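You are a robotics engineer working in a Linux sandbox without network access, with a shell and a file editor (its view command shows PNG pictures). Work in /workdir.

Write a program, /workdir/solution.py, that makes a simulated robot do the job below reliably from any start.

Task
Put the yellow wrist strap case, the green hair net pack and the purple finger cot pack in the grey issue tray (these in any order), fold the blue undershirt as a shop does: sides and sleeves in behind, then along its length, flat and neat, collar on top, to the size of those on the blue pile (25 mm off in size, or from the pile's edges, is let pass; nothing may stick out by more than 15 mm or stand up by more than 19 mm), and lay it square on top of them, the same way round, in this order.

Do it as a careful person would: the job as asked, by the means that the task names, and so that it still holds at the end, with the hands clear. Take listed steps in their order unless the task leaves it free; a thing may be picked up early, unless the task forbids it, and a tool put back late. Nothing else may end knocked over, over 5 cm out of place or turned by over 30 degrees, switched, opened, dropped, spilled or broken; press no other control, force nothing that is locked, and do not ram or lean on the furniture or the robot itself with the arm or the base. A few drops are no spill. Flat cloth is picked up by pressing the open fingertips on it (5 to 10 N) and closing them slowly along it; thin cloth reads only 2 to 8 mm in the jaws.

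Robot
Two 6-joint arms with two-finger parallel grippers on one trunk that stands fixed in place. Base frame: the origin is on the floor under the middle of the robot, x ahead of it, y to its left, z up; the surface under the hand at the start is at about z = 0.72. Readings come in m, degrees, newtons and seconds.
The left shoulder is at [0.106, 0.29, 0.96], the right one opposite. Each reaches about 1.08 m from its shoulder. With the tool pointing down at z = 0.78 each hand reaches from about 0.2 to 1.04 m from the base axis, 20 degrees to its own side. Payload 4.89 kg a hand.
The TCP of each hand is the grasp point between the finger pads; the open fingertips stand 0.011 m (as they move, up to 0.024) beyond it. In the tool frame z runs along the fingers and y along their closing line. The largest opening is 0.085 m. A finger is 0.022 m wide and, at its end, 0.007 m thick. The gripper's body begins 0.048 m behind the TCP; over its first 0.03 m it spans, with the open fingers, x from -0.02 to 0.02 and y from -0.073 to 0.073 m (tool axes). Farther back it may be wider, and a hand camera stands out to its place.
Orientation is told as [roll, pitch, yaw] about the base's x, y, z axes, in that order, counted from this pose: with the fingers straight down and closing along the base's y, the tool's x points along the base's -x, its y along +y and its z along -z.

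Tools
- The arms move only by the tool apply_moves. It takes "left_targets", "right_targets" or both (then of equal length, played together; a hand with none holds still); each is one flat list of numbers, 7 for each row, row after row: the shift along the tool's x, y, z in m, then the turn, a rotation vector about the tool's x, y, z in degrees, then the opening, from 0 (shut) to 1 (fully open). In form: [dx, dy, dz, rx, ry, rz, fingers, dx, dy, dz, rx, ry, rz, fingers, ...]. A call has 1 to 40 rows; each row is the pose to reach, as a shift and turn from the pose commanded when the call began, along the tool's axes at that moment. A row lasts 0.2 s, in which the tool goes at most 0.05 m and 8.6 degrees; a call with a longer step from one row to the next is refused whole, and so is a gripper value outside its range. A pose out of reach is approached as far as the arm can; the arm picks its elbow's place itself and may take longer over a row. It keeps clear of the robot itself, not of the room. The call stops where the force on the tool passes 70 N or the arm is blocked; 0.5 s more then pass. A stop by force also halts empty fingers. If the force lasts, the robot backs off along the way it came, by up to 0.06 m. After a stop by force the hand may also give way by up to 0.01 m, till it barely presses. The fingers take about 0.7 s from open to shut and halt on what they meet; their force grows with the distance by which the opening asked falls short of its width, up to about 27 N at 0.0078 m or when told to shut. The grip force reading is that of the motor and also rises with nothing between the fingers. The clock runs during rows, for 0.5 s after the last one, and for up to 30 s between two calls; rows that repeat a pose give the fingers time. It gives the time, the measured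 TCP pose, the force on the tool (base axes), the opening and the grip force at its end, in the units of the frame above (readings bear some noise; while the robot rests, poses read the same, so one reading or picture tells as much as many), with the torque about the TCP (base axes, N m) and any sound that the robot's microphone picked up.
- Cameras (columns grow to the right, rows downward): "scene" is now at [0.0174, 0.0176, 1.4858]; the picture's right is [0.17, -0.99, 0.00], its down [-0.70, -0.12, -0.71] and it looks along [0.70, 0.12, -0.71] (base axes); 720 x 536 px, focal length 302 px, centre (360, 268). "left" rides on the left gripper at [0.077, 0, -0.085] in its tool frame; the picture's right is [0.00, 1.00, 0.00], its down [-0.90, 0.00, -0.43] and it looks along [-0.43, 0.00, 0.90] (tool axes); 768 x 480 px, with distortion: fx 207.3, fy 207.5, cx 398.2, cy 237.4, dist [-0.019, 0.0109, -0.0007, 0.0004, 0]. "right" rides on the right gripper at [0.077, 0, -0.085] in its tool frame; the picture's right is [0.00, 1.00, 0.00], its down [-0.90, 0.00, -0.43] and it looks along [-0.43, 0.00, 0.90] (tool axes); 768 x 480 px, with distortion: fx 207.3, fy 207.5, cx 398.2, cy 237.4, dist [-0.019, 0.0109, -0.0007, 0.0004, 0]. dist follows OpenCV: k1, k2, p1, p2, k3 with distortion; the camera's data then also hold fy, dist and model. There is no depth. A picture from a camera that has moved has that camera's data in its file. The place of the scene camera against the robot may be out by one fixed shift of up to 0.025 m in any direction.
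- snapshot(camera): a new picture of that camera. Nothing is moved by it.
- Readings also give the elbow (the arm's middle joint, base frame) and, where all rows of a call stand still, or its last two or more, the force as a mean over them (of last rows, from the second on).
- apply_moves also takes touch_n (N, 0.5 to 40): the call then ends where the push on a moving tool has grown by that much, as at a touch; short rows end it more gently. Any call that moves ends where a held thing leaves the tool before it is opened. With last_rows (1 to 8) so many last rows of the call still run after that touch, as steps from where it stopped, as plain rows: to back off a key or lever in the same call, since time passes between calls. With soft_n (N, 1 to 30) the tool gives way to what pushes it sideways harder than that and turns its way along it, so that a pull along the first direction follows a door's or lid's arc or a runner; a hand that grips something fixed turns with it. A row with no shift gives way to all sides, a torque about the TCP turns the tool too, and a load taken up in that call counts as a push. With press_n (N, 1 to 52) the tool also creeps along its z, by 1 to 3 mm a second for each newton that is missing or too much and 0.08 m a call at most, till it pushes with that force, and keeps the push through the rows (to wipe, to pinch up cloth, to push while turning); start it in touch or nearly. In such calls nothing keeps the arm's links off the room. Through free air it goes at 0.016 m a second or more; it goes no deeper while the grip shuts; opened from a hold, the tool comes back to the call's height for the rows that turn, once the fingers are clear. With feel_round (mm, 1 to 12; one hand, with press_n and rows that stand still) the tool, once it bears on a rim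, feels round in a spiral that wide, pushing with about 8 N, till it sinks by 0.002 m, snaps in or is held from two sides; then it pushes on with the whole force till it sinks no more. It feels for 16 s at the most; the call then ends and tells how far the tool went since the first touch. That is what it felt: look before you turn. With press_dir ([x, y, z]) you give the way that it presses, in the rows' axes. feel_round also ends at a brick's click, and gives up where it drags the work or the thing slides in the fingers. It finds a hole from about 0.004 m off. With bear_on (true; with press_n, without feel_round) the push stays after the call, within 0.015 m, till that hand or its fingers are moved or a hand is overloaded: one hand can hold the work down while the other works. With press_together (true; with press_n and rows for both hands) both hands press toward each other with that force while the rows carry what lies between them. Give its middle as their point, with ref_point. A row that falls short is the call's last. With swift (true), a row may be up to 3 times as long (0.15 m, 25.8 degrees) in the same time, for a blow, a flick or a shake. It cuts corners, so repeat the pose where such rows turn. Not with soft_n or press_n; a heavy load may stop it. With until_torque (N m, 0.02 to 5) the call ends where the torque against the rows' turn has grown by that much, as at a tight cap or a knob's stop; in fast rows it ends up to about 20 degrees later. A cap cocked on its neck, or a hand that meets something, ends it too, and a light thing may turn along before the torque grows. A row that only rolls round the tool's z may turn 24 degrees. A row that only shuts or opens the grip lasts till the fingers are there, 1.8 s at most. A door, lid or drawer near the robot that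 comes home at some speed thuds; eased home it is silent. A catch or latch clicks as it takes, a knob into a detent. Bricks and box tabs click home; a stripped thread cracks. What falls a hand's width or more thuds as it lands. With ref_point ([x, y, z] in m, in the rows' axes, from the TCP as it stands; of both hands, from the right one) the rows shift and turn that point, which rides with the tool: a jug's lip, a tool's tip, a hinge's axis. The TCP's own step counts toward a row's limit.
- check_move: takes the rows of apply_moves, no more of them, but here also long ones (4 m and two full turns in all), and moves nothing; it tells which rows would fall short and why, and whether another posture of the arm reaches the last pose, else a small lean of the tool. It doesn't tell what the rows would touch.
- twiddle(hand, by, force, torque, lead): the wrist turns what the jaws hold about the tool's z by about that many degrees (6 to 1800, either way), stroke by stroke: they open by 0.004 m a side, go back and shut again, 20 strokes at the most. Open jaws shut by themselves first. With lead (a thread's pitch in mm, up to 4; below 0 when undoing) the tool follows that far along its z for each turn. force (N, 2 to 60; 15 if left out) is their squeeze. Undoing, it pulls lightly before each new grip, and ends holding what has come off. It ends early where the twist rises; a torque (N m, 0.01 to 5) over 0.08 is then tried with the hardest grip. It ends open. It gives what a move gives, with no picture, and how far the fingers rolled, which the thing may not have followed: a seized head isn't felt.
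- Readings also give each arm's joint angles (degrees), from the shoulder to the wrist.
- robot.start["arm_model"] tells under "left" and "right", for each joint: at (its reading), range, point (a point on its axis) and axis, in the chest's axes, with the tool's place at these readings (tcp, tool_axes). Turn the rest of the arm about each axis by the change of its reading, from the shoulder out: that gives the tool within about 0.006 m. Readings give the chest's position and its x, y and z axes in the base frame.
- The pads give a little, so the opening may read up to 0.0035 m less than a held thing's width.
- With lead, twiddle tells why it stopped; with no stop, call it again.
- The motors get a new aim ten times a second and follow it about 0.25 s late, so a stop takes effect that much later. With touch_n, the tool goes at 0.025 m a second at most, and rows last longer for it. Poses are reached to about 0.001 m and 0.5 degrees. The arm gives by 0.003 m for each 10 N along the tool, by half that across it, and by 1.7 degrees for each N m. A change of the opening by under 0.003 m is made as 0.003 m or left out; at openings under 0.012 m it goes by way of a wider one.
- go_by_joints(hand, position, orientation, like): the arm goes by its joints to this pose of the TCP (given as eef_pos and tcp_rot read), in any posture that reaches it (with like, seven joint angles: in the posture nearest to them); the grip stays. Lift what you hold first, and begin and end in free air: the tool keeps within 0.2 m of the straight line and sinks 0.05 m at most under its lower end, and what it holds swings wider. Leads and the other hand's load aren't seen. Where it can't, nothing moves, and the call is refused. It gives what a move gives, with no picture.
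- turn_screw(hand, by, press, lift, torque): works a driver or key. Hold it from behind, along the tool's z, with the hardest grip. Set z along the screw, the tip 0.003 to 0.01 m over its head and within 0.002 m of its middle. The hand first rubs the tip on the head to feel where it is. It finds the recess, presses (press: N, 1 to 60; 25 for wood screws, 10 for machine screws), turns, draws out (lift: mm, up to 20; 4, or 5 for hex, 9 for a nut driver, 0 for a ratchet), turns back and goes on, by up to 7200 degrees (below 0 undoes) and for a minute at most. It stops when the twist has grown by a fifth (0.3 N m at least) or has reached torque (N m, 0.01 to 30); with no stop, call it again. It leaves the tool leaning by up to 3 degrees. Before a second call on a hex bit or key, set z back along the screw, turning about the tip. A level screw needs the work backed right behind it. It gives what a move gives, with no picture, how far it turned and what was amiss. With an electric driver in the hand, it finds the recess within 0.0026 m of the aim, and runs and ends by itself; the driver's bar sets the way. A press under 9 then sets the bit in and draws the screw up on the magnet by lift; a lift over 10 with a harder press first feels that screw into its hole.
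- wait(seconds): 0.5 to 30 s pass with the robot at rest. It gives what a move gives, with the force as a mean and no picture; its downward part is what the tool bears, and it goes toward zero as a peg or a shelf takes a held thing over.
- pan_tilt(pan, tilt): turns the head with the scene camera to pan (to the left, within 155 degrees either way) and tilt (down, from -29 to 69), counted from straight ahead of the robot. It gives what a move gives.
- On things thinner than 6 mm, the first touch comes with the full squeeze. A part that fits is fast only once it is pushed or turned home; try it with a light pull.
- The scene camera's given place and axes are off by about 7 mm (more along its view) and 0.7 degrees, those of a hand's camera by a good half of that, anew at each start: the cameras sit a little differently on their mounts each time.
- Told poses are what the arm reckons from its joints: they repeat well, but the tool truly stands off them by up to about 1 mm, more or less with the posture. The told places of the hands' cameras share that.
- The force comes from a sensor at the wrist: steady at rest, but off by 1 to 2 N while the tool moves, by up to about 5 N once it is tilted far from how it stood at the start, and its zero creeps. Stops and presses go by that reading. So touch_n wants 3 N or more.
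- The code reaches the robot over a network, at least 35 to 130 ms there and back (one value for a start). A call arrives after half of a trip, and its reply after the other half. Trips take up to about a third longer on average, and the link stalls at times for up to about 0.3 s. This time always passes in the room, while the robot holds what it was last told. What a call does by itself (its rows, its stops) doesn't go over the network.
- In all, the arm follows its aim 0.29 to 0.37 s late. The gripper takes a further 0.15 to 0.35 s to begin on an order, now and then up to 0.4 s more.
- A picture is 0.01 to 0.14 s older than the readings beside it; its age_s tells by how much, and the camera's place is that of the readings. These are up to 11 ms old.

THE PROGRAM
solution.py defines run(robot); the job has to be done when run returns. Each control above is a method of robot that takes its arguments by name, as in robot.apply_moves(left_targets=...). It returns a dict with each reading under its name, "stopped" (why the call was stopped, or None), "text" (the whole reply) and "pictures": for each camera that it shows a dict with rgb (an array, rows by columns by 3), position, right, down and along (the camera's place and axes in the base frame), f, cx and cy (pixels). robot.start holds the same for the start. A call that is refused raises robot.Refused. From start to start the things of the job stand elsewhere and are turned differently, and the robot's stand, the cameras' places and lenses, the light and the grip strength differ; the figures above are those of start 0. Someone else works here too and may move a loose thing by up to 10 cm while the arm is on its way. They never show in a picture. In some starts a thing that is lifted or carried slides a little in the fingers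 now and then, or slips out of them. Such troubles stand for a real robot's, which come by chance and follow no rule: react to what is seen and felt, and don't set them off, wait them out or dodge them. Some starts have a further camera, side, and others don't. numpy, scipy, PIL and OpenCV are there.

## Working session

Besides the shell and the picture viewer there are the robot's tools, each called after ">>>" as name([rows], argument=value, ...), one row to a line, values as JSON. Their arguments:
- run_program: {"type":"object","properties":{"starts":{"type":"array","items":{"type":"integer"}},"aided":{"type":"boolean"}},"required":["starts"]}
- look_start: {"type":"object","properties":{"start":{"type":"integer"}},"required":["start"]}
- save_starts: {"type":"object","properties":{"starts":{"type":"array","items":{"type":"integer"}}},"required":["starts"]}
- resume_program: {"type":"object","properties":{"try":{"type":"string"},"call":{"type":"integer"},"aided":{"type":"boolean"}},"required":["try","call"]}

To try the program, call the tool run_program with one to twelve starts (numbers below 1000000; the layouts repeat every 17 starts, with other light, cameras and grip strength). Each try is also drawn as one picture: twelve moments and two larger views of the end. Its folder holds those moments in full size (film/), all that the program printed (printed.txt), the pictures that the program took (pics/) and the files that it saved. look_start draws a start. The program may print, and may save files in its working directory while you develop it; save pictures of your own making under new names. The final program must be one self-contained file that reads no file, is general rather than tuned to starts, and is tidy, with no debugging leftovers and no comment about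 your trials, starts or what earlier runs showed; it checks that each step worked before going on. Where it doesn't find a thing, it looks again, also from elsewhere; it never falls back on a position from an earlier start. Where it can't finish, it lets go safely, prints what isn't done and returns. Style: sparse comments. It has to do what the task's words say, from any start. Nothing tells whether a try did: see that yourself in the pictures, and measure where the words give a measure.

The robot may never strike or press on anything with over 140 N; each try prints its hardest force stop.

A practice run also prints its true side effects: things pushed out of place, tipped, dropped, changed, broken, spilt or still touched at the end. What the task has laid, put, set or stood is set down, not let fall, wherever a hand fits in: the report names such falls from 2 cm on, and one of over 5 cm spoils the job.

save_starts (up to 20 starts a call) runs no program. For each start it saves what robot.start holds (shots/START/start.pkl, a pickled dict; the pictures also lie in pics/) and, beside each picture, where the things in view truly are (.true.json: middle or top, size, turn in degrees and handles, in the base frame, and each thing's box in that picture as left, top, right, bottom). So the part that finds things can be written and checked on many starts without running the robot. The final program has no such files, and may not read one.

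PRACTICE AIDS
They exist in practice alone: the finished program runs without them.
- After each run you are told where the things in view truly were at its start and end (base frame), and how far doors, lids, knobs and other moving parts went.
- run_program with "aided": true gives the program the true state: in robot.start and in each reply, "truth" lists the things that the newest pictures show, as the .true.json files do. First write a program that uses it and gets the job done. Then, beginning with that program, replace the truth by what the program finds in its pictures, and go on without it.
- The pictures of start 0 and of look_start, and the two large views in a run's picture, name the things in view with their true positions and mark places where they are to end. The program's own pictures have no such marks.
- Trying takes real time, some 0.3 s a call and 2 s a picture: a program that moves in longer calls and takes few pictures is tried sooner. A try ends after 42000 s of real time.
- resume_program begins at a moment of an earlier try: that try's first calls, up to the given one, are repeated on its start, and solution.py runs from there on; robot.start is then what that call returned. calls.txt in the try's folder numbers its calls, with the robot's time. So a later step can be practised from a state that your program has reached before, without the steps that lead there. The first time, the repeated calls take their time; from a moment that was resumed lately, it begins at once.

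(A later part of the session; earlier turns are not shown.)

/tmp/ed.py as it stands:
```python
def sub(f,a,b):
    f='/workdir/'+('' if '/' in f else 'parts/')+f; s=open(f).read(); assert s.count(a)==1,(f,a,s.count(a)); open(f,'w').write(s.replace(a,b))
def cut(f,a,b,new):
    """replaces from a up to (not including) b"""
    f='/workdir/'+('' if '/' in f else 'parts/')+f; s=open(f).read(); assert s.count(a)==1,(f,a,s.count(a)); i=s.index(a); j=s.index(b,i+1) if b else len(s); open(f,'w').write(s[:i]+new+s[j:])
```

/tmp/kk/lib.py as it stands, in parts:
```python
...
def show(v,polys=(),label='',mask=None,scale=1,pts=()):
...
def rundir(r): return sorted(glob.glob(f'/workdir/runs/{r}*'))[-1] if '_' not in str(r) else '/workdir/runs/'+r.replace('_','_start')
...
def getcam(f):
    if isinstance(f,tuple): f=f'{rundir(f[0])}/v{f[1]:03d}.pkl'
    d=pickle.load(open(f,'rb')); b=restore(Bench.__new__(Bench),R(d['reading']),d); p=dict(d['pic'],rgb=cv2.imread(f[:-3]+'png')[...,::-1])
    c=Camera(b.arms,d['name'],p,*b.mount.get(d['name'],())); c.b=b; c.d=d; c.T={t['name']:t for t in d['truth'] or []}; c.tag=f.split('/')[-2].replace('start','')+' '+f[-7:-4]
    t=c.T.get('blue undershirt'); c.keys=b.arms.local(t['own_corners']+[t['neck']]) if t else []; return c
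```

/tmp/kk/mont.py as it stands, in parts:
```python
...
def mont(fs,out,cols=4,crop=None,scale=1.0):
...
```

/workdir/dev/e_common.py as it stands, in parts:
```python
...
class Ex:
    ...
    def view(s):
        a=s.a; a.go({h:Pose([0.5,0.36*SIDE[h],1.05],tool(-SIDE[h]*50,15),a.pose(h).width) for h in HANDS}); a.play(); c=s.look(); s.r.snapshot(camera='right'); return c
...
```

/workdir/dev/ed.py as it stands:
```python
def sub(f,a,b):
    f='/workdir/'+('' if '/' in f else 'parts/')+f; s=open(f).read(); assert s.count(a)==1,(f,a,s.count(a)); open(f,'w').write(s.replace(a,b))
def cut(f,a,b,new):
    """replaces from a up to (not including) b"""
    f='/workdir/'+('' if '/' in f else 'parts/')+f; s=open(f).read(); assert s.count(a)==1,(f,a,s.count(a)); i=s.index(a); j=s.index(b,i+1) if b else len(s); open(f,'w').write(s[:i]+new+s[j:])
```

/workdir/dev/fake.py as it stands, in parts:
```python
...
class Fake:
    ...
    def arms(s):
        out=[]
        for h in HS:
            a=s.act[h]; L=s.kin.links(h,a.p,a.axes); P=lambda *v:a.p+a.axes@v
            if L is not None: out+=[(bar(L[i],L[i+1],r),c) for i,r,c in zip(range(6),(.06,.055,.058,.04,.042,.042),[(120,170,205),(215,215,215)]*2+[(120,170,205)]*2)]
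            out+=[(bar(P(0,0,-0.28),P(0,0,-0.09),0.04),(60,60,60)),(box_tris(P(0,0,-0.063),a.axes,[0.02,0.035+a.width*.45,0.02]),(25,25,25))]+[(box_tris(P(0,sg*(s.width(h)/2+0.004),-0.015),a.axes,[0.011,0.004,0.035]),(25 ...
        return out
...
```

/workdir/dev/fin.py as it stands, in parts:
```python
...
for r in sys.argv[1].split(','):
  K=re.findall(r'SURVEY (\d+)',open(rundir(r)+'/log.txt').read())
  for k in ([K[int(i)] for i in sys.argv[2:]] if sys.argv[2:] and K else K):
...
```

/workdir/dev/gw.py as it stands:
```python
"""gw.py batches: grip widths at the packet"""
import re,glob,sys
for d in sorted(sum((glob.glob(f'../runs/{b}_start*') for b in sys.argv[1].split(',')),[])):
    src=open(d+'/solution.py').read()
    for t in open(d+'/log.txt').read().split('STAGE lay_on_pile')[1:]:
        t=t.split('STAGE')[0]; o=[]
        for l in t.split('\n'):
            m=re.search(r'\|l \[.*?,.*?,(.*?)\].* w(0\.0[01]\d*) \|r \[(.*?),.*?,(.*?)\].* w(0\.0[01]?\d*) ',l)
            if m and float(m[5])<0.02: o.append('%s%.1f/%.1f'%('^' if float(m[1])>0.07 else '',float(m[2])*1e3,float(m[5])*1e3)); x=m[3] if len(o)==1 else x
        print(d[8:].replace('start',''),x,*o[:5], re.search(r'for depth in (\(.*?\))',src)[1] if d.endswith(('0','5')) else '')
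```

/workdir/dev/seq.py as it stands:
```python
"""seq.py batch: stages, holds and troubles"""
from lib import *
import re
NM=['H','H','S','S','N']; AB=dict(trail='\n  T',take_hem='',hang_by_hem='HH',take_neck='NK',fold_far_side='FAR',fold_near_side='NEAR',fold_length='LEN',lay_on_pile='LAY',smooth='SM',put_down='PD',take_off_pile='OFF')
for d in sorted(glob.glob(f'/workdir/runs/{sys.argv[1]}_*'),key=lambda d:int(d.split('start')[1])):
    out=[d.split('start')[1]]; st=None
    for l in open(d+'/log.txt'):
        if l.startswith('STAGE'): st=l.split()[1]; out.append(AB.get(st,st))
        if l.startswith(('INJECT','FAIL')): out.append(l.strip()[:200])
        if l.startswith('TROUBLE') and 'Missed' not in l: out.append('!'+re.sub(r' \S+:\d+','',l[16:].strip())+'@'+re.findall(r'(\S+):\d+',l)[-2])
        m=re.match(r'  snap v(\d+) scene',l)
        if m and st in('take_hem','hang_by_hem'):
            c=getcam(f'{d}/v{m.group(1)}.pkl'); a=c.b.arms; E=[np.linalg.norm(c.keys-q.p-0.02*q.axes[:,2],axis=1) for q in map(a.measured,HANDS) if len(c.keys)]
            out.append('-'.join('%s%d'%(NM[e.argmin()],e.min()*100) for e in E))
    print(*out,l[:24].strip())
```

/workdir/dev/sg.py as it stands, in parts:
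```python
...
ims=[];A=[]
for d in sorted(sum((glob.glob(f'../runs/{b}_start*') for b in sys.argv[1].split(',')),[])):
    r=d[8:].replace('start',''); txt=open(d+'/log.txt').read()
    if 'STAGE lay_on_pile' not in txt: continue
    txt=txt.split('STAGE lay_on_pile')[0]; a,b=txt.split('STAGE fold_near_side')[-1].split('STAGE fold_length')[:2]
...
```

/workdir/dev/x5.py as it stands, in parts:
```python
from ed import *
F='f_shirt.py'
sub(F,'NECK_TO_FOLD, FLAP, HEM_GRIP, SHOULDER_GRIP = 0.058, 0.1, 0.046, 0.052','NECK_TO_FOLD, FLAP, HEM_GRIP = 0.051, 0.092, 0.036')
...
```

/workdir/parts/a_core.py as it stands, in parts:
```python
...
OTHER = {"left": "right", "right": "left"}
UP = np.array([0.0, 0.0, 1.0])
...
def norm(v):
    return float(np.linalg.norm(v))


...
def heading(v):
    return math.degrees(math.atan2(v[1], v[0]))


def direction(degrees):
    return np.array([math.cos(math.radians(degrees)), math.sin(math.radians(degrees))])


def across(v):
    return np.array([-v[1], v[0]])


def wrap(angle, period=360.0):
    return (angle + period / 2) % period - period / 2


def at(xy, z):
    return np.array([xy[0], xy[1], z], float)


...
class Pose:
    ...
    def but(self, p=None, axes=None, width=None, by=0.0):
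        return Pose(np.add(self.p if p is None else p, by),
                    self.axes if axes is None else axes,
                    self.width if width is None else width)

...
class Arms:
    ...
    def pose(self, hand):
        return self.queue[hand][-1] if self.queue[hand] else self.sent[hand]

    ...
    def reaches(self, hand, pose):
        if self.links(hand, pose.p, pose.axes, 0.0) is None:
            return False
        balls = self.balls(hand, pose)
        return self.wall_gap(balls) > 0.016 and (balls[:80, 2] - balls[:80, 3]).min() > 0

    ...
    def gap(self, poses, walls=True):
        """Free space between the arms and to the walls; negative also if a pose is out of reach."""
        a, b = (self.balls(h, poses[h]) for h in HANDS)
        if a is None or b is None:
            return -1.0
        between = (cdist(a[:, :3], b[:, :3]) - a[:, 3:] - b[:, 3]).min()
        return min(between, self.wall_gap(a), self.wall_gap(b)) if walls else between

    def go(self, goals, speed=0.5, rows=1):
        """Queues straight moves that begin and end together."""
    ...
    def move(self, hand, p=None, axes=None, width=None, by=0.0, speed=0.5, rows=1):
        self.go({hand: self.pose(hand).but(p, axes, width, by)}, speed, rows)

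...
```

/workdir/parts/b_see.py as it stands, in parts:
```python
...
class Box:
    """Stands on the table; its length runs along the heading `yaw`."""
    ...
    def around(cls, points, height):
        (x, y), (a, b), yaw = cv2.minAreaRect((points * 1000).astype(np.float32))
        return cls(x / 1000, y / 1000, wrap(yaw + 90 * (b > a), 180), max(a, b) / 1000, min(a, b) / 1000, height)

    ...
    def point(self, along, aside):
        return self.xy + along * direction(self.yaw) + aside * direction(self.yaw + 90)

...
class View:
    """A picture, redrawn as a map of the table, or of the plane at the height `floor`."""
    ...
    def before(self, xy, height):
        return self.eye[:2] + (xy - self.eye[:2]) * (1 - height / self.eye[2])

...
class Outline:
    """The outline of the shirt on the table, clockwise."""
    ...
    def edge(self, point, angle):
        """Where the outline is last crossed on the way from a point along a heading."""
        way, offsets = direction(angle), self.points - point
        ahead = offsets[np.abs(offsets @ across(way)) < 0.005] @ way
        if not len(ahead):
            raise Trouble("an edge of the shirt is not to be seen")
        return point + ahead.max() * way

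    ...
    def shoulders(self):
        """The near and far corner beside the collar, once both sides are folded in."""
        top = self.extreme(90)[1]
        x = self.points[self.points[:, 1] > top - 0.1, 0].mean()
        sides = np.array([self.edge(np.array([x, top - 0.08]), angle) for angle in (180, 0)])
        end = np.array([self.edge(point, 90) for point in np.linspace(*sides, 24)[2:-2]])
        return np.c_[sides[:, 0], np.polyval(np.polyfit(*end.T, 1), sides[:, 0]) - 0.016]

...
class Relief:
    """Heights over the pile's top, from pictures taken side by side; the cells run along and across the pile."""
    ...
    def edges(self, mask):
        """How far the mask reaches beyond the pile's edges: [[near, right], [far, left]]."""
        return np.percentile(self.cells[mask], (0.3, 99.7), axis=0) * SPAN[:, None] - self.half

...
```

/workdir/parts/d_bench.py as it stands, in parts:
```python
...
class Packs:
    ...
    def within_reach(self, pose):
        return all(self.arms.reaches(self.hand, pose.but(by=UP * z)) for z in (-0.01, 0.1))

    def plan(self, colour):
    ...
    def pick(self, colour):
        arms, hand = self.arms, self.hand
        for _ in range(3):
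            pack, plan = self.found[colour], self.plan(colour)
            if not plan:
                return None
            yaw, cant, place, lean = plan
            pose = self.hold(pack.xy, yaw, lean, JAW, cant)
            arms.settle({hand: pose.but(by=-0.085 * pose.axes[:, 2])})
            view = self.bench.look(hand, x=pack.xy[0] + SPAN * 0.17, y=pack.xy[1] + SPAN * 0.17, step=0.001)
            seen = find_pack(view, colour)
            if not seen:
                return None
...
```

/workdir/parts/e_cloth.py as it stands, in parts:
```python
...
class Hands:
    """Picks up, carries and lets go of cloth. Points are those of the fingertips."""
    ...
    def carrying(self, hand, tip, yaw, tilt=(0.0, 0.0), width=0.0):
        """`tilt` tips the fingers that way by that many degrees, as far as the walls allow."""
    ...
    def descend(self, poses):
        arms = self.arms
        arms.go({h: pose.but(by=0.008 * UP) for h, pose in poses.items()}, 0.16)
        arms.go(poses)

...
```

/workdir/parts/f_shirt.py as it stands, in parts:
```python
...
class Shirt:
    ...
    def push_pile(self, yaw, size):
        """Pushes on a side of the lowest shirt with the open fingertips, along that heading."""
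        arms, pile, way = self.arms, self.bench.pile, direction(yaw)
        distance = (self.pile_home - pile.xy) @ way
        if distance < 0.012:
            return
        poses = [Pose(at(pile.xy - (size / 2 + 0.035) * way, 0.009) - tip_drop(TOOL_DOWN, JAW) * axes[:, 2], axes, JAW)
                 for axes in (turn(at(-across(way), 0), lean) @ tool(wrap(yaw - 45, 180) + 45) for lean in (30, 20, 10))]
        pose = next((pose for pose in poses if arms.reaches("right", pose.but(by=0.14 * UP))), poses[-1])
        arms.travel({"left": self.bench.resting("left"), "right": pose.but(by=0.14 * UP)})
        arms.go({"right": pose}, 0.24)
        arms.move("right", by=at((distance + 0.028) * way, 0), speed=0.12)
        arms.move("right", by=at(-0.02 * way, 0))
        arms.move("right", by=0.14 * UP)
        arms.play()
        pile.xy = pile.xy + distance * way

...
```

```bash
cd /workdir/dev; grep -v STATE ../runs/074_start188/log.txt | tail -9 | sed 's/\[\[.*\]\] top/top/' | cut -c1-700; echo; grep -B9 -m1 TROUBLE ../runs/074_start190/log.txt | sed 's/\[\[.*//' | cut -c1-420; python seq.py 074
```

```text
  snap v064 right top 0.814 P0.245,-0.405,-90 P0.259,-0.404,-89 P0.254,-0.402,-92
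#131 [3704s t=356.1] 2 |l [0.092,0.323,0.33] F[0.2,-0.2,0.5] w0.0847 |r [0.232,-0.362,0.301] F[0.4,-0.1,-0.3] w0.0853 
  snap v065 right top 0.814 P0.245,-0.405,-90 P0.259,-0.404,-89 P0.254,-0.402,-92
#132 [3706s t=357.3] 2 |l [0.092,0.323,0.33] F[-0.3,-0.3,0.4] w0.0847 |r [0.173,-0.311,0.301] F[0.8,-0.3,0.0] w0.0853 
  snap v066 right top 0.814 P0.245,-0.405,-90 P0.259,-0.404,-89 P0.254,-0.402,-92
SURVEY 66
#133 [3744s t=362.3] 15 |l [0.091,0.323,0.33] F[0.0,0.0,0.4] w0.0847 |r [0.233,-0.358,0.153] F[-0.1,1.1,0.2] w0.0853 
#134 [3746s t=365.0] 18 |l [0.091,0.323,0.33] F[-0.1,0.1,0.5] w0.0847 |r [0.032,-0.525,0.015] F[0.8,1.5,0.5] w0.0853 STOP  row 11 (right hand): the force on the tool passed its limit
FAIL run:1908 run:1948 do:1857 do_shirt:1852 attempt:1812 push_pile_home:1634 push_pile:1625 _spyplay:1914 play:312 call:1894 RuntimeError: stopped in row 11 (right hand): the force on the tool passed its limit at 70 N (the readings are from after the stop); the commanded pose is now the measured one[[-5.2, 2.2, 0.0, 104.6, 116.4, 87.3, -14.9], [0.6016, 0.3232, 1.0496], [-0.1, -9.9, -10.0], [-37.1, 38.2, 0.0, 142.1, 205.3, 72.5, -32.9], [0.5425, -0.5251, 0.7349], [0.0, -30.1, -0.3]]

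  snap v019 right 
  snap v020 left 
slide [-0.0014  0.0009]
#20 [54s t=46.5] 3 touch_n=3 |l [0.538,0.282,0.039] F[-0.9,0.9,-0.8] w0.0435 
#21 [56s t=48.6] 5 |l [0.539,0.282,0.093] F[-1.2,1.2,-1.7] w0.0508 
#22 [58s t=51.1] 9 |l [0.203,0.303,0.39] F[-1.1,0.7,-0.4] w0.0853 |r [0.21,-0.148,0.371] F[-0.4,-0.3,0.5] w0.0853 
  snap v021 left 
#23 [60s t=53.0] 4 |l [0.443,0.277,0.247] F[-1.8,1.4,-0.7] w0.0853 |r [0.21,-0.148,0.371] F[-0.3,-0.3,0.5] w0.0853 
  snap v022 left 
TROUBLE Trouble a move is out of reach or brings the arms too close together pick:958 settle:284 _spyplay:1914 play:300
181 
  T  S3-S1 HH NK FAR !the hem is rolled up@attempt PD 
  T  N10-H0 HH NK FAR NEAR LEN LAY SM #173 [4771s t=504.1] 2 |
182 
  T  S2-S0 HH NK FAR NEAR LEN LAY SM #138 [3854s t=383.7] 2 |
185 
  T  S9-S1 HH NK FAR NEAR LEN LAY SM #128 [3741s t=368.5] 2 |
186 
  T  S1-S2 HH NK FAR NEAR LEN LAY SM #138 [3960s t=388.2] 2 |
187 
  T  S3-S1 HH NK FAR NEAR LEN LAY SM #150 [3760s t=407.7] 2 |
188 
  T  S2-S1 HH NK FAR NEAR LEN LAY SM FAIL run:1908 run:1948 do:1857 do_shirt:1852 attempt:1812 push_pile_home:1634 push_pile:1625 _spyplay:1914 play:312 call:1894 RuntimeError: stopped in row 11 (right hand): the force on the tool passed FAIL run:1908 run:1948 d
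189 
  T  S2-S2 HH NK FAR NEAR LEN LAY SM !the folded shirt hangs over the pile's edge@g PD OFF PD 
  T  H9-S3 HH NK FAR NEAR FAR LEN LAY !hem and shoulders do not come up together@attempt PD 
  T  H11-S12 HH NK !the collar does not lie free@take_neck PD 
  T  N5-H4 N6-H9 HH NK FAR NEAR LEN LAY SM !the folded shirt hangs over the pile's edge@g PD #316 [10070s t=939.7] 2
190 !a move is out of reach or brings the arms too close together@_spyplay #24 [62s t=55.9] 5 |l [0
191 
  T  S2-S0 HH NK FAR NEAR LEN LAY SM #143 [3775s t=405.4] 2 |
195 
  T  S2-S1 HH NK FAR NEAR LEN LAY SM #152 [3832s t=408.8] 2 |
196 
  T  S3-S2 HH NK FAR NEAR LEN LAY SM !the folded shirt hangs over the pile's edge@g PD OFF PD 
  T  H2-S0 S2-S0 HH NK FAR NEAR LEN LAY SM !the folded shirt is not of the pile's size@g PD OFF PD 
  T  N2-H7 N1-H7 HH NK !the collar does not lie free@take_neck PD 
  T  S8-H1 S0-H1 S16-H1 N16-S2 H5-S2 !the hem does not come to lie free@g PD #287 [10941s t=917.1] 2
197 
  T  S9-H4 S9-S0 HH !the hands do not hold the hem@g PD 
  T  H2-N2 HH NK FAR NEAR LEN LAY SM #162 [4852s t=481.7] 2 |
```

```bash
cd /workdir/dev; grep gaps ../runs/074_start190/log.txt | cut -c1-500; cat > e.py <<'E'
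from lib import *
import re
c=getcam(('074_188',66)); b=c.b; p=b.pile; print(p.xy,p.yaw,p.length,p.width,p.height)
txt=open(rundir('074_188')+'/log.txt').read()
for k in range(44,56):
    c=getcam(('074_188',k)); p=c.b.pile; print(k,c.name,p.xy.round(3),round(p.yaw),round(p.length,3),round(p.width,3), re.findall(r'snap v%03d.*?(P[-0-9].*)'%k,txt))
E
python e.py; grep -v STATE ../runs/074_start188/log.txt | grep '^#13[0-4]' | cut -c1-140
```

```text
gaps [0.09, 0.07, 0.06, 0.05, 0.03, 0.02, 0.01, -0.01, -0.01] ('left', array([0.501, 0.315, 0.098]), array([ 0.45, -0.36, -0.82]), True, -139) ('right', array([ 0.21 , -0.148,  0.37 ]), array([ 0.17, -0.  , -0.98]), True, 12)
[ 0.23494841 -0.40596283] -0.13228607177734375 0.33863751220703125 0.2701854248046875 0.05828404861360717
44 left [ 0.348 -0.528] 0 0.34 0.27 ['P0.354,-0.526,-91 P0.370,-0.526,-89 P0.366,-0.523,-92']
45 left [ 0.348 -0.528] 0 0.34 0.27 ['P0.354,-0.526,-91 P0.370,-0.526,-89 P0.366,-0.523,-92']
46 right [ 0.348 -0.528] 0 0.34 0.27 []
47 left [ 0.348 -0.528] 0 0.34 0.27 ['P0.354,-0.526,-91 P0.370,-0.526,-89 P0.366,-0.523,-92']
48 right [ 0.348 -0.528] 0 0.34 0.27 []
49 left [ 0.348 -0.528] 0 0.34 0.27 ['P0.354,-0.526,-91 P0.366,-0.523,-92 P0.370,-0.526,-89']
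50 right [ 0.348 -0.528] 0 0.34 0.27 []
51 left [ 0.348 -0.528] 0 0.34 0.27 ['P0.354,-0.526,-91 P0.370,-0.526,-89 P0.366,-0.523,-92']
52 right [ 0.348 -0.528] 0 0.34 0.27 ['P0.354,-0.526,-91 P0.370,-0.526,-89 P0.366,-0.523,-92']
53 right [ 0.232 -0.402] 0 0.34 0.27 ['P0.242,-0.405,-90 P0.258,-0.404,-89 P0.254,-0.402,-92']
54 left [ 0.235 -0.406] 0 0.339 0.27 ['P0.242,-0.405,-90 P0.258,-0.404,-89 P0.254,-0.402,-92']
55 right [ 0.235 -0.406] 0 0.339 0.27 ['P0.245,-0.405,-90 P0.259,-0.404,-89 P0.254,-0.402,-92']
#130 [3702s t=354.8] 18 |l [0.091,0.323,0.33] F[-0.4,-0.6,0.5] w0.0847 |r [0.292,-0.311,0.302] F[0.2,0.5,0.0] w0.0853 
#131 [3704s t=356.1] 2 |l [0.092,0.323,0.33] F[0.2,-0.2,0.5] w0.0847 |r [0.232,-0.362,0.301] F[0.4,-0.1,-0.3] w0.0853 
#132 [3706s t=357.3] 2 |l [0.092,0.323,0.33] F[-0.3,-0.3,0.4] w0.0847 |r [0.173,-0.311,0.301] F[0.8,-0.3,0.0] w0.0853 
#133 [3744s t=362.3] 15 |l [0.091,0.323,0.33] F[0.0,0.0,0.4] w0.0847 |r [0.233,-0.358,0.153] F[-0.1,1.1,0.2] w0.0853 
#134 [3746s t=365.0] 18 |l [0.091,0.323,0.33] F[-0.1,0.1,0.5] w0.0847 |r [0.032,-0.525,0.015] F[0.8,1.5,0.5] w0.0853 STOP  row 11 (right han
```

View /workdir/runs/074_start188/film.png

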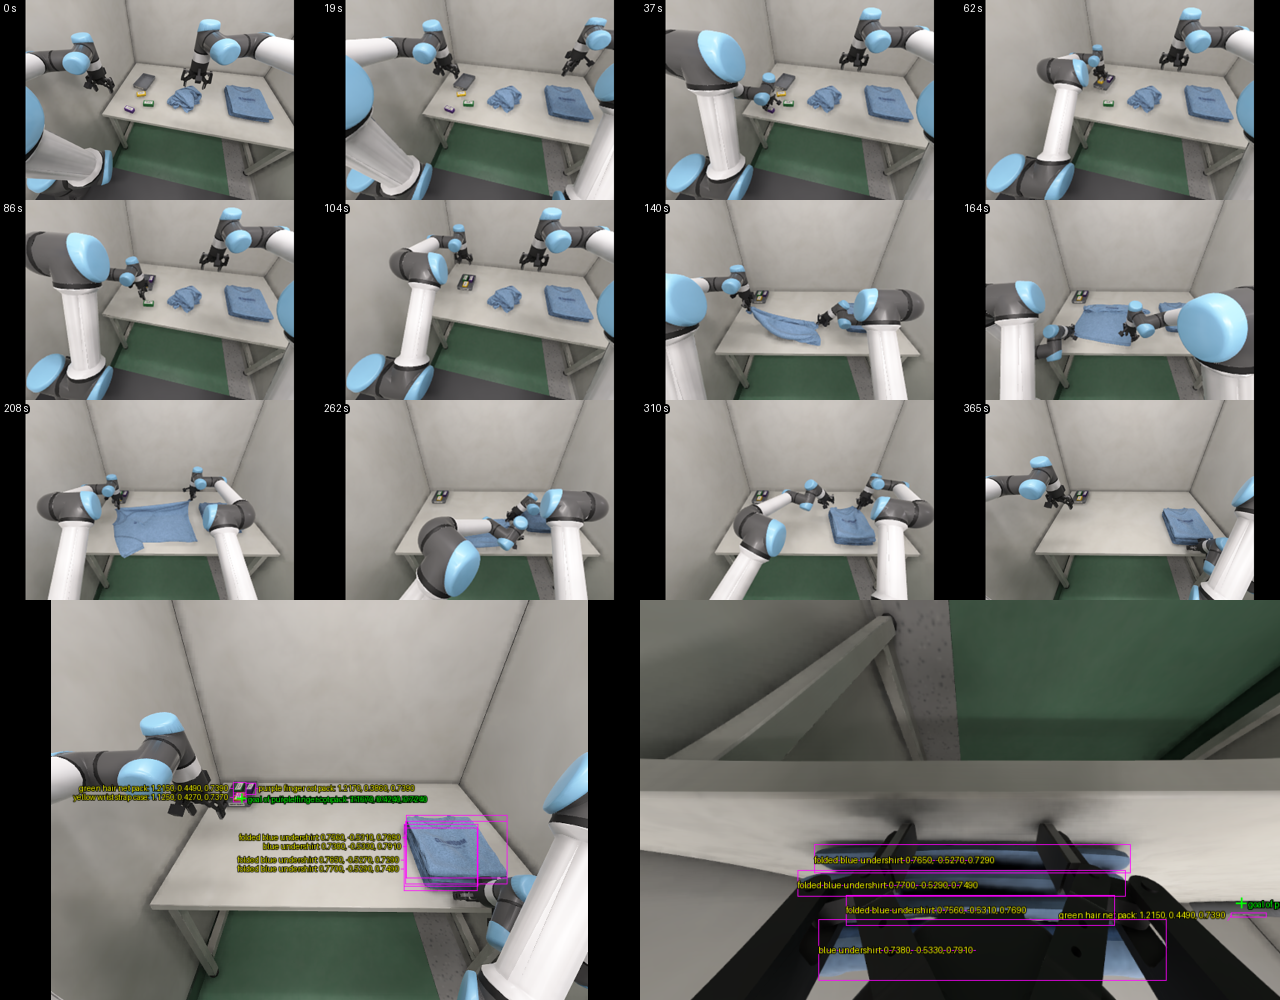

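```bash
cd /workdir/dev; cat > e.py <<'E'
from ed import *
sub('f_shirt.py','* way, 0.009) - tip_drop','* way, 0.01) - tip_drop')
sub('f_shirt.py','''        arms.go({"right": pose}, 0.24)
        arms.move("right", by=at((distance''','''        self.hands.descend({"right": pose})
        arms.move("right")
        arms.move("right", by=at((distance''')
sub('d_bench.py','''        return all(self.arms.reaches(self.hand, pose.but(by=UP * z)) for z in (-0.01, 0.1))
''','''        arms, hand = self.arms, self.hand
        return all(arms.reaches(hand, near) and arms.gap({hand: near, OTHER[hand]: arms.pose(OTHER[hand])}, False) > 0.02
                   for near in (pose.but(by=-0.01 * UP), pose.but(by=-0.1 * pose.axes[:, 2]), pose.but(by=0.1 * UP)))
''')
E
python e.py; R=$(ls ../runs | grep 074_ | sed 's/start//' | paste -sd,); python fin.py $R -1 | cut -c1-12,38-; cp ../v/a.png ../v/c.png; python fin.py 074_189,074_196 | cut -c1-12,38-; grep -h PEEK ../runs/074_start189/log.txt | head -3; python gw.py 074 | tail -20; python pk.py 074_189,074_196,073_172,073_165
```

```text
074_181 78 o[[-19, 12], [2, -8]] [[-4, 21], [12, -4]] true [[-22, 17], [-5, -11]] 2.0s
074_182 65 o[[-18, 6], [1, 5]] [[-6, 12], [11, 11]] true [[-15, -5], [-6, 8]] 1.7s
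074_185 64 o[[-6, 1], [-5, 2]] [[1, 6], [5, 10]] true [[-8, 6], [-12, 8]] 1.6s
074_186 65 o[[-10, 3], [3, 5]] [[-4, 9], [13, 13]] true [[-13, 15], [-1, 3]] 1.6s
074_187 72 o[[-6, 10], [-10, 5]] [[0, 14], [4, 13]] true [[-12, 13], [-15, 10]] 1.6s
074_188 66 o[[-11, 1], [-2, 1]] [[-6, 7], [4, 10]] true [[-13, -6], [-5, 0]] 1.6s
074_189 108  [[16, 8], [-34, 35]] [[27, 25], [-4, 46]] true [[21, 26], [-69, 14]] 2.0s
074_191 71 o[[-12, 15], [5, -1]] [[-7, 20], [11, 7]] true [[-24, 9], [2, 8]] 1.7s
074_195 68 o[[-2, 10], [-2, 4]] [[3, 14], [8, 9]] true [[-12, 12], [-18, 4]] 1.6s
074_196 89 o[[-25, 7], [-5, 3]] [[-7, 9], [0, 13]] true [[-12, 11], [-9, 14]] 1.7s
074_197 71 o[[1, 4], [-13, 2]] [[10, 12], [-5, 8]] true [[2, 9], [-22, -5]] 1.7s
074_189 57 o[[2, -7], [-16, 24]] [[9, -3], [-5, 32]] true [[-1, -12], [-19, 32]] 2.0s
074_189 61 o[[-2, 3], [-15, 9]] [[4, 8], [-5, 17]] true [[-4, -3], [-18, 15]] 1.7s
074_189 108  [[16, 8], [-34, 35]] [[27, 25], [-4, 46]] true [[21, 26], [-69, 14]] 1.6s
074_196 53 o[[22, -1], [-13, -3]] [[38, 8], [11, 17]] true [[52, -9], [-33, 18]] 1.7s
074_196 57 o[[21, -8], [5, -1]] [[56, 5], [26, 9]] true [[124, -20], [-17, 0]] 1.6s
074_196 79 o[[-19, -4], [-9, 4]] [[-11, 2], [-1, 17]] true [[-19, -1], [-19, 17]] 1.6s
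074_196 82 o[[-29, 3], [1, 2]] [[-16, 7], [6, 9]] true [[-32, 1], [-8, 9]] 1.5s
074_196 85 o[[-29, 3], [-1, 2]] [[-17, 7], [9, 9]] true [[-29, 0], [-6, 8]] 1.6s
074_196 89 o[[-25, 7], [-5, 3]] [[-7, 9], [0, 13]] true [[-12, 11], [-9, 14]] 1.6s
074_181 0.047 6.0/8.4 ^4.8/8.0 ^4.8/8.0 
074_182 0.035 7.1/6.5 ^6.8/5.3 ^6.8/5.3 
074_185 0.054 8.1/6.7 ^8.1/6.7 ^7.8/6.7 (0.004, 0.026, 0.048)
074_186 0.046 6.8/6.5 ^6.5/6.1 ^6.5/6.1 
074_187 0.076 8.3/6.3 ^7.9/5.3 ^7.9/5.3 
074_188 0.063 8.1/7.5 ^6.4/6.1 ^6.1/6.1 
074_189 0.063 8.0/6.8 ^7.6/6.0 ^7.6/6.0 
074_189 0.022 2.4/4.0 2.8/3.6 2.4/5.2 3.2/3.6 
074_189 0.113 6.4/4.0 6.4/4.4 6.4/6.4 ^5.6/4.4 ^6.0/4.4 
074_191 0.041 6.8/7.1 ^6.5/6.8 ^6.5/6.8 
074_195 0.042 6.1/6.4 ^6.1/5.2 ^4.3/5.2 (0.004, 0.026, 0.048)
074_196 0.06 4.9/4.1 4.3/4.3 4.3/5.1 5.9/4.9 ^4.9/4.3 
074_196 0.065 7.6/8.4 ^7.6/7.6 ^7.6/7.6 
074_197 0.029 4.9/7.6 7.6/7.6 ^5.9/6.7 ^4.1/6.7 
```

View /workdir/v/a.png

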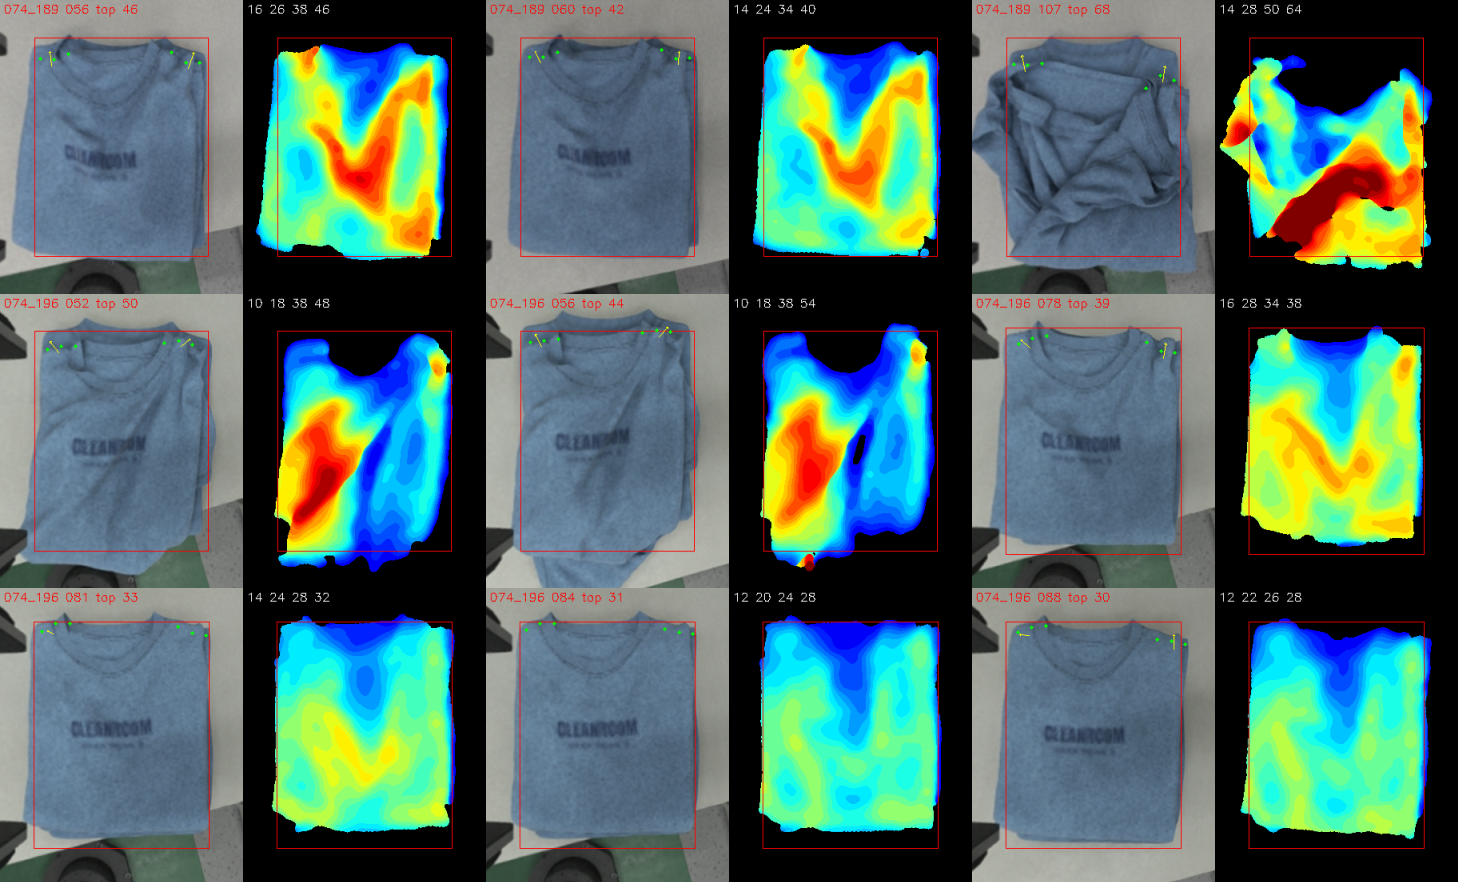

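View /workdir/v/b.png

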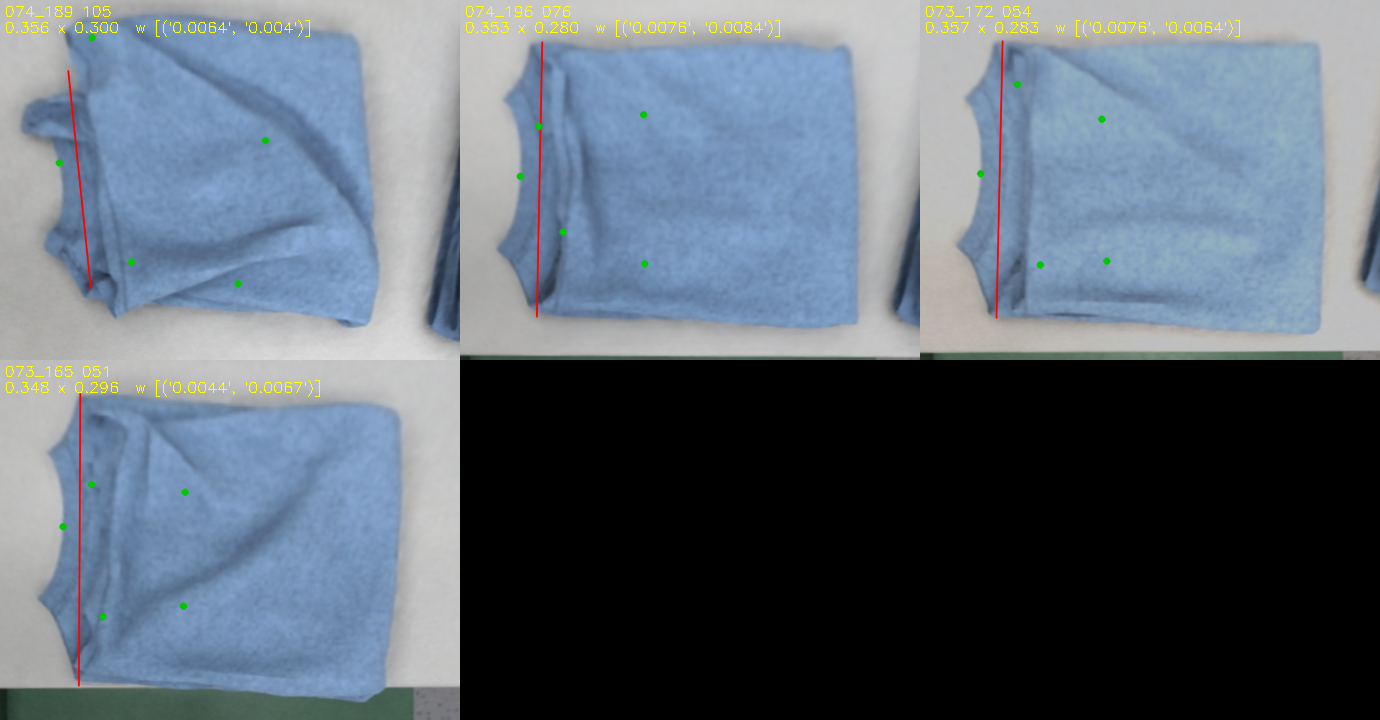

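```bash
cd /workdir/dev; cat > sw.py <<'E'
"""sw.py batches: side offset of the laid shirt at its near and far end, against the set-up"""
from lib import *
import re
A=[]
for d in sorted(sum((glob.glob(f'../runs/{b}_start*') for b in sys.argv[1].split(',')),[])):
    r=d[8:].replace('start',''); txt=open(d+'/log.txt').read()
    for part in txt.split('STAGE lay_on_pile')[1:]:
        lay=part.split('STAGE')[0]
        if not part.split('STAGE')[1:] or not part.split('STAGE')[1].startswith(' smooth'): continue
        k=int(re.findall(r'SURVEY (\d+)',part)[0]); cams=[getcam((r,k-i)) for i in (2,1,0)]; c=cams[1]; p=c.b.pile
        try: R_=Relief(cams,p)
        except Trouble: continue
        c0=getcam((r,k-3)); o=Outline(View(c0),p); pk=Box.around(o.view.before(o.points,0.012),0.03); sh=o.shoulders(); al=direction(pk.yaw%180)
        fold=[o.edge(pk.xy+s*0.09*across(al),heading(-al)) for s in (1,-1)]; fs=wrap(heading(fold[1]-fold[0])-heading(al)+90); ss=wrap(heading(sh[1]-sh[0])-heading(al)+90)
        def mid(a,b):
            m=R_.cloth&(R_.cells[...,0]>a)&(R_.cells[...,0]<b); q=np.percentile(R_.cells[m][:,1],(1,99)); return q.mean()*1000
        W=[list(map(float,re.findall(r' w([0-9.]+)',l))) for l in lay.splitlines() if l.startswith('#')]; W=[w for w in W if len(w)==2 and max(w)<0.012]
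        h=Hands(c.b.arms); pose=h.carrying('left',at(p.point(0.105,0.1),0.09),p.yaw+90); lean=math.degrees(math.acos(-pose.axes[2,2])) if pose else 99
        e=R_.edges(R_.cloth)*1000
        row=[int(r[4:])%17,p.yaw,norm(p.xy-c.b.arms.base['left'][:2])*100,lean,fs,ss,pk.length*1000,pk.width*1000,mid(-0.14,-0.08),mid(0.06,0.12),e[0,0],e[1,0],W[-1][0]*1e4,W[-1][1]*1e4]; A.append((r,row))
print('run     lay yaw dist lean fs  ss   L   W | near far | en  ef  wl  wr')
for r,row in sorted(A,key=lambda a:a[1][1]): print(r,('%4.0f'*8+' |'+'%4.0f'*2+' |'+'%4.0f'*4)%tuple(row))
pickle.dump(A,open('sw.pkl','wb'))
E
python sw.py 071,072,073,074
```

```text
run     lay yaw dist lean fs  ss   L   W | near far | en  ef  wl  wr
074_195    8 -18 103  54  -0   1 356 275 |  -6  -4 |  -7  -7  43  52
073_170    0 -18 103  48   2  -1 343 284 |  14  13 | -10  -8  86  47
071_144    8 -18 103  54   0  -0 351 277 |  -6  -2 |  -4  -7  75  75
071_136    0 -18 103  48  -0   1 352 289 |   8   4 |  -7 -13  76  48
074_187    0 -17 104  51   1   0 354 285 |   1  -4 |  -6 -15  79  53
074_196    9 -16 104  48   3   2 368 278 |   9  -5 |  22 -13  49  43
072_162    9 -16 104  51   1  -1 353 280 |  11   1 |  -9  -7  84  52
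073_169   16 -16 103  51  -1  -1 360 284 |  12   1 | -13  -6  76  50
074_186   16 -16 103  54   2   2 355 269 |   9  -3 | -12  -9  65  61
074_196    9 -15 105  54   1  -1 353 280 |   6   1 | -19  -9  76  76
072_152   16 -14 103  51   2   1 347 292 |  -1   0 |  -4 -10  68  47
074_189    2 -12 104  51   1  -1 356 286 |  21   6 |   2 -16  76  60
073_172    2 -11 104  51   2   0 357 283 |  33  11 |  27 -23  72  44
074_189    2 -10 104  51   7   2 356 300 |  -4   4 |  16 -34  60  44
072_158    5  -7 106  54   1   1 354 286 |   7  -3 |  -5  -6  69  72
073_175    5  -6 107  60   0   0 356 285 |  -9  -4 | -13  -8  51  43
071_140    4  -2 108  54   1   1 355 289 |   6  -6 | -18  -4  63  49
074_191    4  -2 108  54   2   3 357 281 |   1 -12 | -14 -11  65  68
073_174    4  -1 108  51   1   0 355 286 |   1   1 | -14  -8  60  44
072_154    1  -0 108  51   1   1 353 281 |  -2  -8 | -19  -3  61  71
071_143    7  -0 108  54   4   1 346 280 |   7  -2 | -18 -12  72  48
074_188    1  -0 107  51   1  -1 352 275 |   3  -1 | -12  -9  61  61
071_137    1  -0 108  54   3   3 359 281 |  12  -2 | -10 -11  65  71
073_177    7   1 109  54   1   1 355 286 |  -7  -6 | -25  -1  63  70
072_156    3   2 108  51   1   2 349 284 |  -0  -7 | -18 -10  68  71
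071_142    6   2 108  57   2   1 355 272 |  -8  -4 |   5 -15  66  49
073_176    6   2 108  54   1  -0 359 289 |  -4   2 | -10  -0  64  64
074_197   10   7 111  60   2   3 352 280 |  -4  -0 |  -3 -20  41  67
072_163   10   9 111  51   1   2 356 283 |  -9  -6 | -27  -6  68  68
073_180   10  10 111  51   2   2 350 286 |  -3  -5 | -16   3  65  68
074_185   15  14 105  27   1  -2 356 280 |   2   2 |  -5  -8  78  67
072_151   15  14 105  27   1   1 359 278 |  -6  -6 |  -0 -15  72  72
073_165   12  16 112  51   0   3 348 296 |  -6 -11 | -21  -6  53  44
071_147   11  18 112  51   2  -1 356 283 |  -3  -7 |  -8 -13  83  65
072_164   11  18 112  54   3  -1 356 271 |   1  -4 | -10  -7  76  79
074_181   11  18 112  51   1   2 359 277 |  -6 -11 | -23  -1  48  80
072_148   12  18 113  57   3   3 357 278 |   4  -7 |  -6 -22  49  35
074_182   12  20 114  54   1   2 353 275 |   6  -4 | -25  -8  68  53
```

```bash
cd /workdir/dev; cat rd.py | head -20; cat > e.py <<'E'
from lib import *
import re
for r,out in (('074_189','a'),('074_196','b')):
    txt=open(rundir(r)+'/log.txt').read(); txt=txt.split('STAGE take_off_pile')[-1]; ims=[]; stage=''
    for l in txt.splitlines():
        if l.startswith('STAGE'): stage=l.split()[1]
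        m=re.match(r'  snap v(\d+) (\w+)',l)
        if m and stage not in ('','smooth','put_down') and not (stage=='take_hem' and m[2]=='left') and not (stage.startswith('fold') and m[2]=='right') and not (stage=='trail' and m[2]=='right'):
            c=getcam((r,int(m[1]))); ims.append(show(View(c,x=(-0.04,0.6),y=(-0.35,0.6),step=0.002),[],m[1]+' '+stage,scale=0.62))
    print(len(ims)); mont(ims[:30],f'/workdir/v/{out}.png',6,scale=1)
E
python e.py
```

```text
"""rd.py run [first round] [last round] [cols] [scale]: the snaps of each round, keys named"""
from lib import *
import re
A=sys.argv[2:]+['']*4; ims=[]; cols=int(A[2] or 6); NM=['H1','H2','S2','S1','N']
for r in sys.argv[1].split(','):
  rounds=open(rundir(r)+'/log.txt').read().split('STAGE trail')[1:]
  for i,t in list(enumerate(rounds))[int(A[0] or 0):int(A[1] or 99)+1]:
    st='trail'; n=0
    for l in t.split('\n'):
        if l.startswith('STAGE'): st=l.split()[1]
        m=re.match(r'  snap v(\d+)',l)
        if st in('fold_length','put_down'): break
        if not m: continue
        n+=1
        if n==1: continue
        c=getcam((r,int(m.group(1)))); y=c.b.pile.corners()[:,1].max(); a=c.b.arms; held=''
        for h in HANDS:
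            if 0.0008<a.width(h)<0.015 and len(c.keys):
                q=a.measured(h); d=np.linalg.norm(c.keys-q.p-0.02*q.axes[:,2],axis=1); held+=' %s=%s%+d'%(h[0],NM[d.argmin()],d.min()*100)
        v=View(c,x=(-0.06,0.56),y=(y-0.05,y+0.85)); im=show(v,[],f'{c.tag} r{i} {st}\n{held}')
32
14
```

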